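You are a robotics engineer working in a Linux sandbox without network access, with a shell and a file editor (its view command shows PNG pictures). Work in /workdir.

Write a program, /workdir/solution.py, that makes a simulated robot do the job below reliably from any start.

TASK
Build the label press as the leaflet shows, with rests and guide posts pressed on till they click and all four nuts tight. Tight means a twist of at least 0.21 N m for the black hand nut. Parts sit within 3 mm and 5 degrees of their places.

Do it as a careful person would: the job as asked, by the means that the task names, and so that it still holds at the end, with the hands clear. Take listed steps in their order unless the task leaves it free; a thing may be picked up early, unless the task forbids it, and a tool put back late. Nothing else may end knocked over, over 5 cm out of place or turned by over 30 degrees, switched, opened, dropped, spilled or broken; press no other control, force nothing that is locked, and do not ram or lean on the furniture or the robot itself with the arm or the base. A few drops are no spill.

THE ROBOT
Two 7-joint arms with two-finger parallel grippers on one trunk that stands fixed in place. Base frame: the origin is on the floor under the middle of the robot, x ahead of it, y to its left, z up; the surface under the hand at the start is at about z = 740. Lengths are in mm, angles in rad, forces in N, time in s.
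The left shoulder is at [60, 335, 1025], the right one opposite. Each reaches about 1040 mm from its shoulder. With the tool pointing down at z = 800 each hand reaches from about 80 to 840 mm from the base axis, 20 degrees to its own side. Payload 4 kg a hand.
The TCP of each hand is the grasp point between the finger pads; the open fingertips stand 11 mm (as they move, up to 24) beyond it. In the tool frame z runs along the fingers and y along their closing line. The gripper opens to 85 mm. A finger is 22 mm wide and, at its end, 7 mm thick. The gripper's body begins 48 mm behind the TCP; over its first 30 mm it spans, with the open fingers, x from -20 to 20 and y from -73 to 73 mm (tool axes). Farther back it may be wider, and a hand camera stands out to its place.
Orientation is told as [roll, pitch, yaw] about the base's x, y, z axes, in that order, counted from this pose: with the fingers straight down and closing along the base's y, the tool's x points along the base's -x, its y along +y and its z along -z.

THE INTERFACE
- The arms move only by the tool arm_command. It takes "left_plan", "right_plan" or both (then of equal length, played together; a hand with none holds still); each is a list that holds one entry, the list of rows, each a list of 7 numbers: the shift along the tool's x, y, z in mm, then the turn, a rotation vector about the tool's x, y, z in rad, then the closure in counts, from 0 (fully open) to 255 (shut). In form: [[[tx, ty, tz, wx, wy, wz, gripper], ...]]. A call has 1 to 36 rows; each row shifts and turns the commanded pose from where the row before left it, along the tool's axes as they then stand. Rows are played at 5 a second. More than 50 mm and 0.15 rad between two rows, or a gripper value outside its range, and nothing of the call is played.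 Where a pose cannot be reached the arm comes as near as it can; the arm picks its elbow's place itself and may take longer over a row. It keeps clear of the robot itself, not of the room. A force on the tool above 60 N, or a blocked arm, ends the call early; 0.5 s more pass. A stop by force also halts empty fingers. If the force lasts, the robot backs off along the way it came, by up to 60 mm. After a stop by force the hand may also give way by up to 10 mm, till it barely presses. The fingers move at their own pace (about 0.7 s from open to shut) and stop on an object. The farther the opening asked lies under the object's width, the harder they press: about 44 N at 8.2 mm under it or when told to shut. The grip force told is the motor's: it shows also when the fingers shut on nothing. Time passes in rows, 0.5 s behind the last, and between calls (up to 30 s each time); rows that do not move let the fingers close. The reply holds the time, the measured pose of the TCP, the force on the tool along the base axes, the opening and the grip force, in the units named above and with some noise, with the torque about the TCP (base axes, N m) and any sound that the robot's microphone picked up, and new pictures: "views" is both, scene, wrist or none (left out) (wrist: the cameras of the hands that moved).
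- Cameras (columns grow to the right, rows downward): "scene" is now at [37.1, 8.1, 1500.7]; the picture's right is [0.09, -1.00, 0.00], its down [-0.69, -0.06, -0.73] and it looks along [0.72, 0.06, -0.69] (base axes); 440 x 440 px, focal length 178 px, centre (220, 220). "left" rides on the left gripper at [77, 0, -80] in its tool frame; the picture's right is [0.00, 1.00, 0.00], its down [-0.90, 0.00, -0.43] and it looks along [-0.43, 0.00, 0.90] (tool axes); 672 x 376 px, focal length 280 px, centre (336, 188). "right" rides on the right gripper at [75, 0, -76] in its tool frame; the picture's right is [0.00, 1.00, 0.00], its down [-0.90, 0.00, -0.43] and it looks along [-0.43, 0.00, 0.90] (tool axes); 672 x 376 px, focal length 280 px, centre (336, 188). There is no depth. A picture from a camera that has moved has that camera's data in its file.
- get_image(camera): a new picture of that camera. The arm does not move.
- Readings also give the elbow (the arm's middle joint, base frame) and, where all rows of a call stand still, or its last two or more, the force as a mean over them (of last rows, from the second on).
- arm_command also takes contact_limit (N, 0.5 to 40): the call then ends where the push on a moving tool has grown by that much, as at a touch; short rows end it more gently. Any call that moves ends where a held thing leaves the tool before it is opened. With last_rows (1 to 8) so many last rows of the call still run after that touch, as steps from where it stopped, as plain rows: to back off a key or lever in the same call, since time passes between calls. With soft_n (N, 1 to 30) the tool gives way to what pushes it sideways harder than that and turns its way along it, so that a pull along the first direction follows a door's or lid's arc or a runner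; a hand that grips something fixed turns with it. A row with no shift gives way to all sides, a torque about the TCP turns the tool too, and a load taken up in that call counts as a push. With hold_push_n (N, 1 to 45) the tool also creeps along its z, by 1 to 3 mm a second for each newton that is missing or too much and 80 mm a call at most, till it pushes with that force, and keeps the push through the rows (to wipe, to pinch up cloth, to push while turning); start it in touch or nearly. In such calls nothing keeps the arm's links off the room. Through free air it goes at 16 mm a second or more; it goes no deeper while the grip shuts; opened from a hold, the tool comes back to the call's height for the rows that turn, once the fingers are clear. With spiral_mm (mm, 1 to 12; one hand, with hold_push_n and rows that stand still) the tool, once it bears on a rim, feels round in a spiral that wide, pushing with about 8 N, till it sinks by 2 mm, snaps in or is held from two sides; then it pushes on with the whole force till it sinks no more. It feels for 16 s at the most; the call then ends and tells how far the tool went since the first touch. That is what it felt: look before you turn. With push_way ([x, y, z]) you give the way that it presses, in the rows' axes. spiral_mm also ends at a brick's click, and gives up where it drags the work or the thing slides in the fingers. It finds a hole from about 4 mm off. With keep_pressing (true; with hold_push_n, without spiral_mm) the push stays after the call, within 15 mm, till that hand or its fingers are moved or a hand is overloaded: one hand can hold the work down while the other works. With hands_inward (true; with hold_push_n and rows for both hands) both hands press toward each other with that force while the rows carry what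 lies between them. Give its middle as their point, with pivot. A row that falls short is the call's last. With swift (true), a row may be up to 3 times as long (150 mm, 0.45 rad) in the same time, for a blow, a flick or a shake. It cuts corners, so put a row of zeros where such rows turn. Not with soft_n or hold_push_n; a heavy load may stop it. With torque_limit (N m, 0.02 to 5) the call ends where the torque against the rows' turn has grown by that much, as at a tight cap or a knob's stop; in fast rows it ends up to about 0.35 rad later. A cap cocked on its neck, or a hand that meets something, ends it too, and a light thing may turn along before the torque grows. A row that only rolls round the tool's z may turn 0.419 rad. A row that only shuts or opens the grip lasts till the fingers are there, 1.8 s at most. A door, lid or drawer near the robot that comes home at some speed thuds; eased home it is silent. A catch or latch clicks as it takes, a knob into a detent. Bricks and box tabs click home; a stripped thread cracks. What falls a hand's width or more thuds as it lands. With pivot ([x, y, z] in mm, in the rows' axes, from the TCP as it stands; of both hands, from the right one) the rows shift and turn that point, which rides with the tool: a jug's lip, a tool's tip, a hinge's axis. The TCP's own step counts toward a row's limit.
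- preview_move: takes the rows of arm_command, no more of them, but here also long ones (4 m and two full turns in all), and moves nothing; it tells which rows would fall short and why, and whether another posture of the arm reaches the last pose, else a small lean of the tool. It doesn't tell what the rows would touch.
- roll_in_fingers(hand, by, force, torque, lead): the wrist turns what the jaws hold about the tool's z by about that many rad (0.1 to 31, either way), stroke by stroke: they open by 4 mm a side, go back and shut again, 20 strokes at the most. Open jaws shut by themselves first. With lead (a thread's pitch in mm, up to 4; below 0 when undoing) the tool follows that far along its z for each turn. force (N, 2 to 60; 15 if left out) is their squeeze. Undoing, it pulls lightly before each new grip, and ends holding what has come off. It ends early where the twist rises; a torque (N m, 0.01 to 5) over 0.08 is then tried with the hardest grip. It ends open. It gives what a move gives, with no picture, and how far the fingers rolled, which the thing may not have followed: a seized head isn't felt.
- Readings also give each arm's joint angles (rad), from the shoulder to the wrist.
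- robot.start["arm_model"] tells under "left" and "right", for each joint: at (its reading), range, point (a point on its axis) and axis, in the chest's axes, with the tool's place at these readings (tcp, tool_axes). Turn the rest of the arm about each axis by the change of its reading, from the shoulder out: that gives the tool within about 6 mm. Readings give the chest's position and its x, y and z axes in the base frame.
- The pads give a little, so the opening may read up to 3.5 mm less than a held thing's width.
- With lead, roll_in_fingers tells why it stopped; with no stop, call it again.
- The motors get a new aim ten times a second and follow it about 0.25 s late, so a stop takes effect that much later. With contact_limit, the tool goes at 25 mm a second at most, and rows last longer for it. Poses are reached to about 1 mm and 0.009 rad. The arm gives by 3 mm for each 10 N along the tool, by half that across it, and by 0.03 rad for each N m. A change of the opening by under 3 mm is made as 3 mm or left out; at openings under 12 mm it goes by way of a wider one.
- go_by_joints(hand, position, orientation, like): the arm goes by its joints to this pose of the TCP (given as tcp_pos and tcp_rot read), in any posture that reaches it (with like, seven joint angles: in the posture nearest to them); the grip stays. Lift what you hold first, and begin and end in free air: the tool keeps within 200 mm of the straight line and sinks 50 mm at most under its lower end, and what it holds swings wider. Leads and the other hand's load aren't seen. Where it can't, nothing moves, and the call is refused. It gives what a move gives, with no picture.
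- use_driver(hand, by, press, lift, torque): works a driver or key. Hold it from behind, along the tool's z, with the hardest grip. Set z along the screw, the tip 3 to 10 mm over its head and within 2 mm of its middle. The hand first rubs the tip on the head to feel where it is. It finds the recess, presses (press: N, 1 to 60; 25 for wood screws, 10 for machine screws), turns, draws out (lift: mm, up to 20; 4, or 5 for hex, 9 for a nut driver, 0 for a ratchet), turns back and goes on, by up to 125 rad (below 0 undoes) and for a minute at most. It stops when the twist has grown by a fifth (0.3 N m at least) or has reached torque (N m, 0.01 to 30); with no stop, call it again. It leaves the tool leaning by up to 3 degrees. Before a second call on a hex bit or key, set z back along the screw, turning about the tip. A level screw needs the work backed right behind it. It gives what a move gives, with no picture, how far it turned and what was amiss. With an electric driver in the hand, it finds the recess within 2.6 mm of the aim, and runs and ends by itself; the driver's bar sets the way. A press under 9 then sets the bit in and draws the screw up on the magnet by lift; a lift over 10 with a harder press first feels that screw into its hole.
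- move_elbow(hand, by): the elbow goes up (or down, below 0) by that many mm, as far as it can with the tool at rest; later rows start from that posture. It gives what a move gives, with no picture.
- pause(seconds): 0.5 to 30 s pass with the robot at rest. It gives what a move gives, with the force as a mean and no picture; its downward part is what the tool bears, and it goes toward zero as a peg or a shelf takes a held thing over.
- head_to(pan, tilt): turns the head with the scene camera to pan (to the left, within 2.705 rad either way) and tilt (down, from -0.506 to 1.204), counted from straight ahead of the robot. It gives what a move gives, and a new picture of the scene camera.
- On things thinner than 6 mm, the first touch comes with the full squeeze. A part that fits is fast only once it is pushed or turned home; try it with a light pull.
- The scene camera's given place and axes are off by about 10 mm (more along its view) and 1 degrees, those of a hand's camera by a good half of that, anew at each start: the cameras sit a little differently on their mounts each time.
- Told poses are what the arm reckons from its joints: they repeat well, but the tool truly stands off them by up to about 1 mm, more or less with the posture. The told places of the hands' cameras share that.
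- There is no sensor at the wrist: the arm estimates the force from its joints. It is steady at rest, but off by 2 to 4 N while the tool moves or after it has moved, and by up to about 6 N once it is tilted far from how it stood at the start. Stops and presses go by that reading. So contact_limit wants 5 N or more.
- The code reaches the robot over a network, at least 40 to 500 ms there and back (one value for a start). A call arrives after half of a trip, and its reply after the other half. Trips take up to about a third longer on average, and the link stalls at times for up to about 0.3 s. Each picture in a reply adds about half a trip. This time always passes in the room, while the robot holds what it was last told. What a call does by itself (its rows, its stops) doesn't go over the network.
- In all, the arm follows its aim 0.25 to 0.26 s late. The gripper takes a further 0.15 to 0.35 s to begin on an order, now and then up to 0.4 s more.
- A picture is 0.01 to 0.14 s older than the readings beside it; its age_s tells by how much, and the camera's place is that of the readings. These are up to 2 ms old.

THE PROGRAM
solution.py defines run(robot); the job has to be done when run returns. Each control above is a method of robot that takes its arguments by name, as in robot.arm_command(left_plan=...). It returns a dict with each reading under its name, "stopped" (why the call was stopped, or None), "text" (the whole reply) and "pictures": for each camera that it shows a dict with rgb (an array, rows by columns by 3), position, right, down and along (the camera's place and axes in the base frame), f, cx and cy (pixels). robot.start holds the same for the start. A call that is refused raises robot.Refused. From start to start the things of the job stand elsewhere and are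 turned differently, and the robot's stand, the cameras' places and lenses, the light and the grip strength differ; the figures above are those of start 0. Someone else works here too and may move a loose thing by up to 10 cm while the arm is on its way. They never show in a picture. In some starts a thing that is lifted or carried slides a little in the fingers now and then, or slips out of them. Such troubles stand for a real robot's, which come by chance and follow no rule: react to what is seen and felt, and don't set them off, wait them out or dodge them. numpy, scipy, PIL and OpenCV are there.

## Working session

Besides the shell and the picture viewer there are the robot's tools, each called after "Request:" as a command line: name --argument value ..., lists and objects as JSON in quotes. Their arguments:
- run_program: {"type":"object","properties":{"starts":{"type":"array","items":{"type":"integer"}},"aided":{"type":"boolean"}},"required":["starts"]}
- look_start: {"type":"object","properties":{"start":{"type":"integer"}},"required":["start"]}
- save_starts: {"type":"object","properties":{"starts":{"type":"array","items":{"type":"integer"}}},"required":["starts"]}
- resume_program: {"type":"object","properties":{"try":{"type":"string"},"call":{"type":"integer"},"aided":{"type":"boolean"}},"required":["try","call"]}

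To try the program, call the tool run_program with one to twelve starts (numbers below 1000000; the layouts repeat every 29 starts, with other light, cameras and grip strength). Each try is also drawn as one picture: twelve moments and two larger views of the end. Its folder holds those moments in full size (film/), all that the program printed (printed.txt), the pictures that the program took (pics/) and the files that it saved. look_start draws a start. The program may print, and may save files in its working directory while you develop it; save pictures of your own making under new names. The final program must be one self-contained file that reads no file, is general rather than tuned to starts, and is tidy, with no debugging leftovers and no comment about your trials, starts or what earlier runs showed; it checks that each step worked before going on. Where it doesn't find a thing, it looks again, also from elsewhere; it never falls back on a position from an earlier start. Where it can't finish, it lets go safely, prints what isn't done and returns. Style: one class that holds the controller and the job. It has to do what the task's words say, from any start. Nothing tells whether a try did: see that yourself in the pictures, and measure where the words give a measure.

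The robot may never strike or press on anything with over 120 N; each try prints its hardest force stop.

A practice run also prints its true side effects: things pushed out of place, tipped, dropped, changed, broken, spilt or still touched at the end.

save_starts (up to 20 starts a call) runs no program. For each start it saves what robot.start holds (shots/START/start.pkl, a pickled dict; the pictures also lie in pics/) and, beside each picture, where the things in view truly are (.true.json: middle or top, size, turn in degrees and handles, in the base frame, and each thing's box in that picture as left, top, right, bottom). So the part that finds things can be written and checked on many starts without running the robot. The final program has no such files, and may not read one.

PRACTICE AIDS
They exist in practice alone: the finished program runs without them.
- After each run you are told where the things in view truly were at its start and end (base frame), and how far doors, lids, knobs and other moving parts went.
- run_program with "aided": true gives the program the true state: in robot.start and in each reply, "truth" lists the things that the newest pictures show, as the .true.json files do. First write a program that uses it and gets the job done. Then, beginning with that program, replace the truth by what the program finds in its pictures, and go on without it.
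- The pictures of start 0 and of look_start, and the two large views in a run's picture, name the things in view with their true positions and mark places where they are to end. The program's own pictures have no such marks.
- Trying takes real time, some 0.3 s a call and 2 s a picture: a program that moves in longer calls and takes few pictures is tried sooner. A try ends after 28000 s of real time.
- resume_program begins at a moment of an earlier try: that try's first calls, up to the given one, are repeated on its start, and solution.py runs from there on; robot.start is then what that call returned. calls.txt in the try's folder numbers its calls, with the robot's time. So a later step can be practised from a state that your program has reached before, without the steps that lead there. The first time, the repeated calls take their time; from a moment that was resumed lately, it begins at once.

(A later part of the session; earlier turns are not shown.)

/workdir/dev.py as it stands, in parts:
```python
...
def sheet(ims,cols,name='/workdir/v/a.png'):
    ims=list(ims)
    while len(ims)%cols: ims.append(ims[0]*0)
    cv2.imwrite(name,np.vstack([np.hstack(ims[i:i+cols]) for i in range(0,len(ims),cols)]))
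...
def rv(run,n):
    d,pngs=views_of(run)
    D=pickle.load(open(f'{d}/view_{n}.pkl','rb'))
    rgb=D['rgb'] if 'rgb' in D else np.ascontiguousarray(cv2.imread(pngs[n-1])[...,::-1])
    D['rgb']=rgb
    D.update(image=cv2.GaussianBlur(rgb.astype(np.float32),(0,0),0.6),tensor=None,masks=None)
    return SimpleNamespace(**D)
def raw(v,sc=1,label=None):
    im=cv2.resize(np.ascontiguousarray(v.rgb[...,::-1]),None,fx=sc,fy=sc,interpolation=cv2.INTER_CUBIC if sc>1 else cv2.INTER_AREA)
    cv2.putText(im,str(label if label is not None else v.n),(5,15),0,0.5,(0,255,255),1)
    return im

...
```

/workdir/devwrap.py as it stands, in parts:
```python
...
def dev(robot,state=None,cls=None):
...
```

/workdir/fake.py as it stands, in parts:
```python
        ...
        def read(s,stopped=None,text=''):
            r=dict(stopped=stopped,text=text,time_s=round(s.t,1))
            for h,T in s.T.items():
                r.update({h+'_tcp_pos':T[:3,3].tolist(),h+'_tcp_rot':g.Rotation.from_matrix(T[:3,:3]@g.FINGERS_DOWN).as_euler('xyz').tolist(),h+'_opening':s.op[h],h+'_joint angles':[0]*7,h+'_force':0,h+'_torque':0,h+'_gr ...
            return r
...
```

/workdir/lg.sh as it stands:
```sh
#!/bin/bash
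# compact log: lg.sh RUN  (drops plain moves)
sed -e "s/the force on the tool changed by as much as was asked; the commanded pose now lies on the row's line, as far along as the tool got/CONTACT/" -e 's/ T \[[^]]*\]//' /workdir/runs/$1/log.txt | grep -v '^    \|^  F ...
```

```bash
cd /workdir && cat dev.py | head -80; cat build.sh; cat mkres.py; cat t_res.py
```

```text
import pickle,os
for f in ['a_geom','b_shapes','c_parts','d_fit','e_find']:
    if os.path.exists(f'/workdir/src/{f}.py'): exec(compile(open(f'/workdir/src/{f}.py').read(),f,'exec'))
np.set_printoptions(precision=2,suppress=True,linewidth=170)
R0=np.diag([-1.,1.,-1.])
def campose(pic):
    R=np.array([pic['right'],pic['down'],pic['along']]).T; u,_,vt=np.linalg.svd(R); return pose(pic['position'],u@vt)
def toolpose(last,hand): return pose(last[hand+'_tcp_pos'],Rotation.from_euler('xyz',last[hand+'_tcp_rot']).as_matrix()@R0)
def mount(hand,start=0):
    st=pickle.load(open(f'/workdir/shots/{start}/start.pkl','rb')); return inverse(toolpose(st,hand))@campose(st['pictures'][hand])
def mkview(pic,last,hand,fix=np.eye(4)):
    R=np.array([pic['right'],pic['down'],pic['along']]).T; u,_,vt=np.linalg.svd(R)
    told=pose(pic['position'],u@vt)
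    tool=toolpose(last,hand) if hand+'_tcp_pos' in last else told@inverse(mount(hand))
    return SimpleNamespace(rgb=pic['rgb'],image=cv2.GaussianBlur(pic['rgb'].astype(np.float32),(0,0),0.6),told=told,camera=told@fix,f=pic['f'],centre=np.array([pic['cx'],pic['cy']])-0.5,tool=tool,opening=last.get(hand+'_opening',85),grain=4.0,hand=hand,tensor=None,masks=None)
def lv(d,n,hand,fix=np.eye(4)):
    p=pickle.load(open(f'/workdir/runs/{d}/pic_{n}.pkl','rb')); return mkview(p['pic'],p['last'],hand,fix)
def draw(view,items,sc=2,others=(),crop=None,grip=False):
    im=cv2.resize(np.ascontiguousarray(view.rgb[...,::-1]),None,fx=sc,fy=sc,interpolation=cv2.INTER_CUBIC)
    allp=[]
    for form,frame in items:
        m=match_edges(view,form,frame,others,1.5)
        if not len(m.points): continue
        px=project(view,carry(frame,m.points)); allp.append(px)
        for p,w,o in zip(px,m.weights,m.offsets):
            cv2.circle(im,tuple(((p+0.5)*sc*16-8).astype(int)),16,(255,0,255) if w>0 and abs(o)<1 else (0,0,255),-1,cv2.LINE_AA,4)
    if grip:
        for b in gripper_shape(view.opening).boxes[1:]:
            e=np.vstack([rectangle(*b[:4],b[4],step=1),rectangle(*b[:4],b[5],step=1),uprights(*b,step=1)])
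            for p in project(view,carry(view.tool,e[:,:3])):
                if abs(p).max()<2000: cv2.circle(im,tuple(((p+0.5)*sc).astype(int)),0,(0,255,255),-1)
    if crop and allp:
        p=np.vstack(allp)*sc; c=(p.min(0)+p.max(0))/2; r=max(p.max(0)-p.min(0))/2+15
        M=np.array([[crop/2/r,0,crop/2-c[0]*crop/2/r],[0,crop/2/r,crop/2-c[1]*crop/2/r]])
        im=cv2.warpAffine(im,M,(crop,crop),flags=cv2.INTER_LINEAR)
    elif crop: im=np.zeros((crop,crop,3),np.uint8)
    return im
def sheet(ims,cols,name='/workdir/v/a.png'):
    ims=list(ims)
    while len(ims)%cols: ims.append(ims[0]*0)
    cv2.imwrite(name,np.vstack([np.hstack(ims[i:i+cols]) for i in range(0,len(ims),cols)]))
_line=line
def frozen(build):
    """keeps the sample counts of the first build"""
    counts=[]
    def run(D):
        global line
        i=[0]
        def ln(a,b,weight=1.0,painted=False,step=3.0):
            if i[0]>=len(counts): counts.append(len(_line(a,b,weight,painted,step)))
            n=counts[i[0]]; i[0]+=1
            return _line(a,b,weight,painted,norm(np.array(b,float)-a)/n)
        line=ln
        try: return build(D)
        finally: line=_line
    return run

import glob,json
def views_of(run):
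    d=f'/workdir/runs/{run}'
    pngs=[p for p in sorted(glob.glob(d+'/pics/*.png')) if not os.path.basename(p).startswith('000_')]
    return d,pngs
def rv(run,n):
    d,pngs=views_of(run)
    D=pickle.load(open(f'{d}/view_{n}.pkl','rb'))
    rgb=D['rgb'] if 'rgb' in D else np.ascontiguousarray(cv2.imread(pngs[n-1])[...,::-1])
    D['rgb']=rgb
    D.update(image=cv2.GaussianBlur(rgb.astype(np.float32),(0,0),0.6),tensor=None,masks=None)
    return SimpleNamespace(**D)
def raw(v,sc=1,label=None):
    im=cv2.resize(np.ascontiguousarray(v.rgb[...,::-1]),None,fx=sc,fy=sc,interpolation=cv2.INTER_CUBIC if sc>1 else cv2.INTER_AREA)
    cv2.putText(im,str(label if label is not None else v.n),(5,15),0,0.5,(0,255,255),1)
    return im

def offline(run,i):
    """the controller with a saved state and no robot"""
    G={}; exec(compile(open('/workdir/solution.py').read(),'solution.py','exec'),G)
    b=G['Dev'].__new__(G['Dev']); b.load(pickle.load(open(f'/workdir/runs/{run}/state_{i}.pkl','rb'))); b.note=lambda *a: print(*[G['_fmt'](x) for x in a])
    return SimpleNamespace(**G),b
FORMS={f.name:f for f in PARTS}
#!/bin/bash
cd /workdir; cat src/a_geom.py src/b_shapes.py src/c_parts.py src/d_fit.py src/e_find.py src/f_arm.py src/g_ctl.py $(ls src/h_*.py 2>/dev/null) "$@" > solution.py; python3 -c "import ast;ast.parse(open('/workdir/solution.py').read())"
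# usage: mkres.py RUN STEP [LAST]  -> t_res.py with the state embedded; prints the call to resume from
import sys,base64,pickle
run,i=sys.argv[1],int(sys.argv[2]); last=sys.argv[3] if len(sys.argv)>3 else 99
raw=open(f'/workdir/runs/{run}/state_{i}.pkl','rb').read()
body=open(sys.argv[4]).read() if len(sys.argv)>4 else f'    b.go({i},{last})\n'
open('/workdir/t_res.py','w').write(f"def run(robot):\n    b=dev(robot,{base64.b64encode(raw)!r})\n"+body)
print('resume',run,'call',pickle.loads(raw)['ncall'])
def run(robot):
    b=dev(robot,b'gASVCBIAAAAAAAB9lCiMA2FpbZR9lCiMBGxlZnSUjBZudW1weS5fY29yZS5tdWx0aWFycmF5lIwMX3JlY29uc3RydWN0lJOUjAVudW1weZSMB25kYXJyYXmUk5RLAIWUQwFilIeUUpQoSwFLBEsEhpRoB4wFZHR5cGWUk5SMAmY4lImIh5RSlChLA4wBPJROTk5K/////0r/////SwB0lGKJQ4Bq2oXJ1zzgP3UIPpffkuu/0nY7R4hfdT9NkKf65y+GQKvjbk3ikuu/yjdErGg84L/2dxL+Gy2CPxepVZr651dAg6kGsNt6dL+K2jUleG6Cv/oxRtqQ/++/zczMzMxUjEAAAAAAAAAAAAAAAAAAAAAAAAAAAAAAAAAAAAAAAADwP5R0lGKMBXJpZ2h0lGgGaAlLAIWUaAuHlFKUKEsBSwRLBIaUaBOJQ4Bk1y0weQDtP1aj3iCe2pG8T5g3dy0M2z8AAAAAAICBQDQRzWqEy2o8/v//////779UTq+v15ehvAAAAAAAAHnAUZg3dy0M2z/AQEYfuRigPGXXLTB5AO2/AAAAAACwjUAAAAAAAAAAAAAAAAAAAAAAAAAAAAAAAAAAAAAAAADwP5R0lGJ1jAdjbG9zdXJllH2UKIwEbGVmdJRHAAAAAAAAAACMBXJpZ2h0lEcAAAAAAAAAAHWMBW1vdW50lH2UKGgDaAZoCUsAhZRoC4eUUpQoSwFLBEsEhpRoEIwCZjiUiYiHlFKUKEsDaBROTk5K/////0r/////SwB0lGKJQ4BgsLNLzwhJv7IVzsQx3+y/VhLJOyWZ2780MzMzMxNTQOwlwsX9/+8/0FV5jSEQVL8AG6wNr+ZJPwAAAAAAAOA/AIkp6BBWVL8ajJDHIJnbv86nkrgx3+w/AAAAAADAU8AAAAAAAAAAAAAAAAAAAAAAAAAAAAAAAAAAAAAAAADwP5R0lGJoGGgGaAlLAIWUaAuHlFKUKEsBSwRLBIaUaCuJQ4BgDVXI3PZOv65/QUEU5Oy/quzTnqmE27+YmZmZmdlSQHzCrvz+/+8/oCLuKpMlSL8AY3my4E9FvwCamZmZmdk/AKBzS8e3MT9Ay71Tq4Tbv7I5+swU5Ow/AAAAAADAUsAAAAAAAAAAAAAAAAAAAAAAAAAAAAAAAAAAAAAAAADwP5R0lGJ1jAZvZmZzZXSUfZQoaANoBmgJSwCFlGgLh5RSlChLAUsESwSGlGgriUOAeXqki6r/7z9OlypGo3SCvx89yrF1iUE/zTJcBKxu1b98yu0qwHWCP2j30SCZ/+8/zQoi1kXRcL8hARfP3T0TwOEGxdrcUkC/6SEn2ifWcD8pOdsF7v/vP0TLTjAWxP6/AAAAAAAAAAAAAAAAAAAAAAAAAAAAAAAAAAAAAAAA8D+UdJRiaBhoBmgJSwCFlGgLh5RSlChLAUsESwSGlGgriUOAU1OCdtb/7z/la5O8or53PxGGw7PbE2S/gMS3k94MD0BRA6Rnzsp3v3EdJOjE/+8/wQBhK3l6c78ovJh0SlAGwIl+2Frm2WM/aduJZ02Jcz/5MPn84f/vPwvCSBpoEDLAAAAAAAAAAAAAAAAAAAAAAAAAAAAAAAAAAAAAAAAA8D+UdJRidYwFYm9hcmSUaAZoCUsAhZRoC4eUUpQoSwFLBEsEhpRoE4lDgLBIDxPI/+8/z/djhcTpfb8AAAAAAAAAAA+G5tPi/IJAz/djhcTpfT+wSA8TyP/vPwAAAAAAAAAA/ZLmzy5IMcAAAAAAAAAAAAAAAAAAAAAAAAAAAAAA8D8AAAAAAOyHQAAAAAAAAAAAAAAAAAAAAAAAAAAAAAAAAAAAAAAAAPA/lHSUYowKYm9hcm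RfaG9tZZRoBmgJSwCFlGgLh5RSlChLAUsESwSGlGgriUOAE0pkpqDy7z+Q5y18JT6tvwAAAAAAAAAAWAqSqr7jiECQ5y18JT6tPxNKZKag8u8/AAAAAAAAAAC8t3NWSLIcwAAAAAAAAAAAAAAAAAAAAAAAAAAAAADwPwAAAAAA7IdAAAAAAAAAAAAAAAAAAAAAAAAAAAAAAAAAAAAAAAAA8D+UdJRijAVudmlld5RLSIwFbmNhbGyUTRMBjAVsb29zZZRdlCiMD3ByaW50aW5nIHNjcmVlbpR9lCiMBWZyYW1llGgGaAlLAIWUaAuHlFKUKEsBSwRLBIaUaCuJQ4C1eAldXfnvP/LT/9tjmqS/AAAAAAAAAACNYjb8KLuHQPLT/9tjmqQ/tXgJXV357z8AAAAAAAAAAIKicQFQT3RAAAAAAAAAAAAAAAAAAAAAAAAAAAAAAPA/zJ6w86Qeh0AAAAAAAAAAAAAAAAAAAAAAAAAAAAAAAAAAAAAAAADwP5R0lGKMBXBsYWNllE51hpSMDmJsYWNrIGhhbmQgbnV0lH2UKGhXaAZoCUsAhZRoC4eUUpQoSwFLBEsEhpRoE4lDgIr8/////+8/iSo2ntMtOr0n1w3M+cCdvi9CJnkGLIVAexJtN/2hST1K///////vP2FnFlV1+oo+HoDfKDXscMAd1Q3M+cCdPmJwFlV1+oq+1Pv/////7z+zexHbNR+HQAAAAAAAAAAAAAAAAAAAAAAAAAAAAAAAAAAAAAAAAPA/lHSUYmheTnWGlGhgfZQoaFdoBmgJSwCFlGgLh5RSlChLAUsESwSGlGgQjAJmOJSJiIeUUpQoSwNoFE5OTkr/////Sv////9LAHSUYolDgMj6/////+8/8glVaAiXP73KaDpYr0aivsmWRksRtYNAKLqM5sbpGL3u/v/////vP15fDqhLjpC+lqBW+g0feMAyaTpYr0aiPo5dDqhLjpA+tvn/////7z9ctlCgdh+HQAAAAAAAAAAAAAAAAAAAAAAAAAAAAAAAAAAAAAAAAPA/lHSUYmheTnWGlIwLYnJhc3Mgc3RyaXCUfZQoaFdoBmgJSwCFlGgLh5RSlChLAUsESwSGlGgQjAJmOJSJiIeUUpQoSwNoFE5OTkr/////Sv////9LAHSUYolDgM5D2/vxMHW/r8Hi7uP/7z8AAAAAAAAAAJG0tVl9goZAr8Hi7uP/77/OQ9v78TB1vwAAAAAAAAAAQyi8BuXmZUAAAAAAAAAAAAAAAAAAAAAAAAAAAAAA8D9XLvKaDx+HQAAAAAAAAAAAAAAAAAAAAAAAAAAAAAAAAAAAAAAAAPA/lHSUYmheTnWGlGWMBmZpdHRlZJRdlCiMDHdoaXRlIHBsYXRlbpR9lChoV05oXmgGaAlLAIWUaAuHlFKUKEsBSwRLBIaUaH2JQ4AAAAAAAADwPwAAAAAAAAAAAAAAAAAAAAAAAAAAAAA+wAAAAAAAAAAAAAAAAAAA8D8AAAAAAAAAAAAAAAAAAAAAAAAAAAAAAAAAAAAAAAAAAAAAAAAAAPA/AAAAAAAAAAAAAAAAAAAAAAAAAAAAAAAAAAAAAAAAAAAAAAAAAADwP5R0lGJ1hpSMD3JlZCBydWJiZXIgcmVzdJR9lChoV05oXmgGaAlLAIWUaAuHlFKUKEsBSwRLBIaUaBCMAmY4lImIh5RSlChLA2gUTk5OSv////9K/////0sAdJRiiUOAAAAAAAAA8D8AAAAAAAAAAAAAAAAAAAAAAAAAAADAV8AAAAAAAAAAAAAAAAAAAPA/AAAAAAAAAAAAAAAAAABOQAAAAAAAAAAAAAAAAAAAAAAAAAAAAADwPwAAAAAAAAAAAAAAAAAAAAAAAAAAAAAAAAAAAAAAAAAAAAAAAAAA8D+UdJRidYaUaI19lChoV05oXmgGaAlLAIWUaAuHlFKUKEsBSwRLBIaUaJWJQ4AAAAAAAADwPwAAAAAAAAAAAAAAAAAAAAAAAAAAAMBXwAAAAAAAAAAAAAAAAAAA8D8AAAAAAAAAAAAAAAAAAE7AAAAAAAAAAAAAAAAAAAAAAAAAAAAAAPA/AAAAAAAAAAAAAAAAAAAAAAAAAAAAAAAAAAAAAAAAAAAAAAAAAADwP5R0lGJ1hpSMEHdoaXRlIGd1aWRlIHBvc3SUfZQoaFdOaF5oBmgJSwCFlGgLh5RSlChLAUsESwSGlGiViUOAAAAAAAAA8D8AAAAAAAAAAAAAAAAAAAAAAAAAAACAUcAAAAAAAAAAAAAAAAAAAPA/AAAAAAAAAAAAAAAAAGBaQAAAAAAAAAAAAAAAAAAAAAAAAAAAAADwPwAAAAAAAAAAAAAAAAAAAAAAAAAAAAAAAAAAAAAAAAAAAAAAAAAA8D+UdJRidYaUaK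J9lChoV05oXmgGaAlLAIWUaAuHlFKUKEsBSwRLBIaUaJWJQ4AAAAAAAADwPwAAAAAAAAAAAAAAAAAAAAAAAAAAAIBRwAAAAAAAAAAAAAAAAAAA8D8AAAAAAAAAAAAAAAAAYFrAAAAAAAAAAAAAAAAAAAAAAAAAAAAAAPA/AAAAAAAAAAAAAAAAAAAAAAAAAAAAAAAAAAAAAAAAAAAAAAAAAADwP5R0lGJ1hpSMEmJsdWUgYmVhcmluZyBibG9ja5R9lChoV05oXmgGaAlLAIWUaAuHlFKUKEsBSwRLBIaUaJWJQ4AAAAAAAADwPwAAAAAAAAAAAAAAAAAAAAAAAAAAAEBVQAAAAAAAAAAAAAAAAAAA8D8AAAAAAAAAAAAAAAAAAFxAAAAAAAAAAAAAAAAAAAAAAAAAAAAAAPA/AAAAAAAAAAAAAAAAAAAAAAAAAAAAAAAAAAAAAAAAAAAAAAAAAADwP5R0lGJ1hpRos32UKGhXTmheaAZoCUsAhZRoC4eUUpQoSwFLBEsEhpRolYlDgAAAAAAAAPA/AAAAAAAAAAAAAAAAAAAAAAAAAAAAQFVAAAAAAAAAAAAAAAAAAADwPwAAAAAAAAAAAAAAAAAAXMAAAAAAAAAAAAAAAAAAAAAAAAAAAAAA8D8AAAAAAAAAAAAAAAAAAAAAAAAAAAAAAAAAAAAAAAAAAAAAAAAAAPA/lHSUYnWGlIwJaGluZ2UgYmFylH2UKGhXTmheaAZoCUsAhZRoC4eUUpQoSwFLBEsEhpRolYlDgAAAAAAAAPA/AAAAAAAAAAAAAAAAAAAAAAAAAAAAQFJAAAAAAAAAAAAAAAAAAADwPwAAAAAAAAAAAAAAAAAAAAAAAAAAAAAAAAAAAAAAAAAAAAAAAAAA8D8AAAAAAAAsQAAAAAAAAAAAAAAAAAAAAAAAAAAAAAAAAAAAAAAAAPA/lHSUYnWGlIwSeWVsbG93IGJlYXJpbmcgdG9wlH2UKGhXTmheaAZoCUsAhZRoC4eUUpQoSwFLBEsEhpRocIlDgAAAAAAAAPA/AAAAAAAAAAAAAAAAAAAAAAAAAAAAQFVAAAAAAAAAAAAAAAAAAADwPwAAAAAAAAAAAAAAAAAAXEAAAAAAAAAAAAAAAAAAAAAAAAAAAAAA8D8AAAAAAAA0QAAAAAAAAAAAAAAAAAAAAAAAAAAAAAAAAAAAAAAAAPA/lHSUYnWGlGjNfZQoaFdOaF5oBmgJSwCFlGgLh5RSlChLAUsESwSGlGhwiUOAAAAAAAAA8D8AAAAAAAAAAAAAAAAAAAAAAAAAAABAVUAAAAAAAAAAAAAAAAAAAPA/AAAAAAAAAAAAAAAAAABcwAAAAAAAAAAAAAAAAAAAAAAAAAAAAADwPwAAAAAAADRAAAAAAAAAAAAAAAAAAAAAAAAAAAAAAAAAAAAAAAAA8D+UdJRidYaUaGB9lChoV05oXmgGaAlLAIWUaAuHlFKUKEsBSwRLBIaUaHCJQ4AAAAAAAADwPwAAAAAAAAAAAAAAAAAAAAAAAAAAAIBaQAAAAAAAAAAAAAAAAAAA8D8AAAAAAAAAAAAAAAAAAFzAAAAAAAAAAAAAAAAAAAAAAAAAAAAAAPA/AAAAAAAAQUAAAAAAAAAAAAAAAAAAAAAAAAAAAAAAAAAAAAAAAADwP5R0lGJ1hpRoYH2UKGhXTmheaAZoCUsAhZRoC4eUUpQoSwFLBEsEhpRoE4lDgAAAAAAAAPA/AAAAAAAAAAAAAAAAAAAAAAAAAAAAgFpAAAAAAAAAAAAAAAAAAADwPwAAAAAAAAAAAAAAAAAAXEAAAAAAAAAAAAAAAAAAAAAAAAAAAAAA8D8AAAAAAABBQAAAAAAAAAAAAAAAAAAAAAAAAAAAAAAAAAAAAAAAAPA/lHSUYnWGlGV1Lg==')
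    b.go(15,99)
```

```bash
cd /workdir && sed -n 80,120p dev.py; cat > /tmp/a.py <<'E'
exec(open('/workdir/dev.py').read())
sheet([raw(rv('018_start7',n)) for n in (45,46,47,48,50,52)],2)
E
python3 /tmp/a.py; for s in 1 3 9; do ./lg.sh 018_start$s | awk '/=== step 8/{p=1} /=== step 9/{p=0} p' | grep -B4 -A3 'put_on' | cut -c1-200; echo; done
```

```text
FORMS={f.name:f for f in PARTS}
def zoom(v,point,r,size=400,items=()):
    c=project(v,np.array(point,float)); k=size/2/r
    M=np.array([[k,0,size/2-k*c[0]],[0,k,size/2-k*c[1]]])
    im=cv2.warpAffine(np.ascontiguousarray(v.rgb[...,::-1]),M,(size,size),flags=cv2.INTER_CUBIC)
    for form,F in items:
        e,px,n=visible_edges(v,form,F)
        for p in px: cv2.circle(im,tuple(((p*k+M[:,2])*16).astype(int)),14,(255,255,0),-1,cv2.LINE_AA,4)
    cv2.putText(im,str(v.n),(5,15),0,0.5,(0,255,255),1)
    return im
def held_of(run,n):
    name,F=pickle.load(open(f'/workdir/runs/{run}/held_{n}.pkl','rb')); return FORMS[name],F
  board <609.4 0.3 764.8 | -0.1 -0.2 0.6> share 0.85 169.60
  #198 457.1 r 2 [676.4 -54.4 834.1] hd 1 err [-0.1 -0.2  0.2] [-0.1  0.4  0.2] F [0.4, -1.1, -3.9] op 7.8/33.6 stops so far: 1, the hardest at 60 N
  #199 460.3 r 12 [676.5 -53.8 823.9] hd 1 err [-0.   0.4  5. ] [ 0.2 -0.3  0.1] F [-3.0, -2.2, 3.6] op 7.8/33.5 stops so far: 1, the hardest at 60 N
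  touch 15 left 5.00
put_on left 2.00
  #200 462.2 r 1 [676.8 -53.9 823.5] hd 1 err [0.3 0.3 4.6] [ 0.3 -0.1  0. ] F [-0.1, -1.4, -0.8] op 16.1/0.0 stops so far: 1, the hardest at 60 N
  #201 464.0 r 5 [677.4 -53.8 897. ] hd 1 err [0.9 0.4 0.1] [-0.   0.1  0.2] F [2.0, -1.0, -0.1] op 16.1/0.0 stops so far: 1, the hardest at 60 N
  #202 466.0 r 1 [677.4 -54.  896.7] hd 1 err [ 0.9  0.2 -0.2] [-0.1  0.1  0.1] F [2.0, -1.0, 0.0] op 84.9/0.0 stops so far: 1, the hardest at 60 N

  board <607.5 0.3 764.9 | -0.0 -0.2 0.2> share 0.86 231.20
  #199 434.6 r 2 [670.6  55.1 834.2] hd -0 err [-0.2 -0.4  0.4] [-0.2 -0.3 -0.3] F [1.4, 0.7, -1.5] op 7.6/29.0 
  #200 437.6 r 12 [670.   56.1 821.7] hd 0 err [-0.8  0.6  2.9] [0.1 0.1 0.3] F [-1.6, 1.1, 4.8] op 7.6/29.0 
  touch 15 left 2.87
put_on left -0.13
  #201 439.3 r 1 [670.   55.9 822. ] hd 0 err [-0.8  0.4  3.2] [0.2 0.2 0.3] F [1.3, 0.7, 2.3] op 16.1/0.1 
  #202 441.0 r 5 [670.2  55.1 897.1] hd 0 err [-0.6 -0.4  0.3] [0.2 0.2 0.2] F [0.0, 0.1, 0.3] op 16.1/0.0 
  #203 442.9 r 1 [670.2  55.2 896.8] hd 0 err [-0.6 -0.3 -0. ] [0.2 0.2 0.3] F [0.0, 0.2, 0.3] op 85.1/0.1 

  board <607.2 -0.4 764.3 | -0.1 -0.2 0.0> share 0.77 178.60
  #220 465.6 r 2 [673.1 -54.8 835.6] hd 0 err [-0.3  0.1  0.7] [-0.1 -0.1  0.1] F [0.6, -0.2, -0.2] op 7.6/20.5 stops so far: 1, the hardest at 61 N
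  #221 468.6 r 12 [672.8 -55.  823.7] hd 0 err [-0.6 -0.1  3.8] [-0.3 -0.1  0.1] F [-3.5, -1.2, 6.9] op 7.6/20.8 stops so far: 1, the hardest at 61 N
  touch 15 left 3.76
put_on left 0.76
  #222 470.7 r 1 [672.8 -55.1 823.6] hd 0 err [-0.6 -0.2  3.7] [-0.2 -0.2  0. ] F [-0.8, -0.8, 2.6] op 16.0/0.0 stops so far: 1, the hardest at 61 N
  #223 472.3 r 5 [674.1 -54.5 898.3] hd 0 err [0.7 0.4 0.4] [-0.1  0.1  0.1] F [-1.0, -0.7, 1.2] op 16.0/0.0 stops so far: 1, the hardest at 61 N
  #224 474.1 r 1 [674.  -54.5 897.9] hd 1 err [ 0.6  0.4 -0. ] [-0.1  0.1  0.2] F [-1.0, -0.7, 1.2] op 85.3/0.0 stops so far: 1, the hardest at 61 N
```

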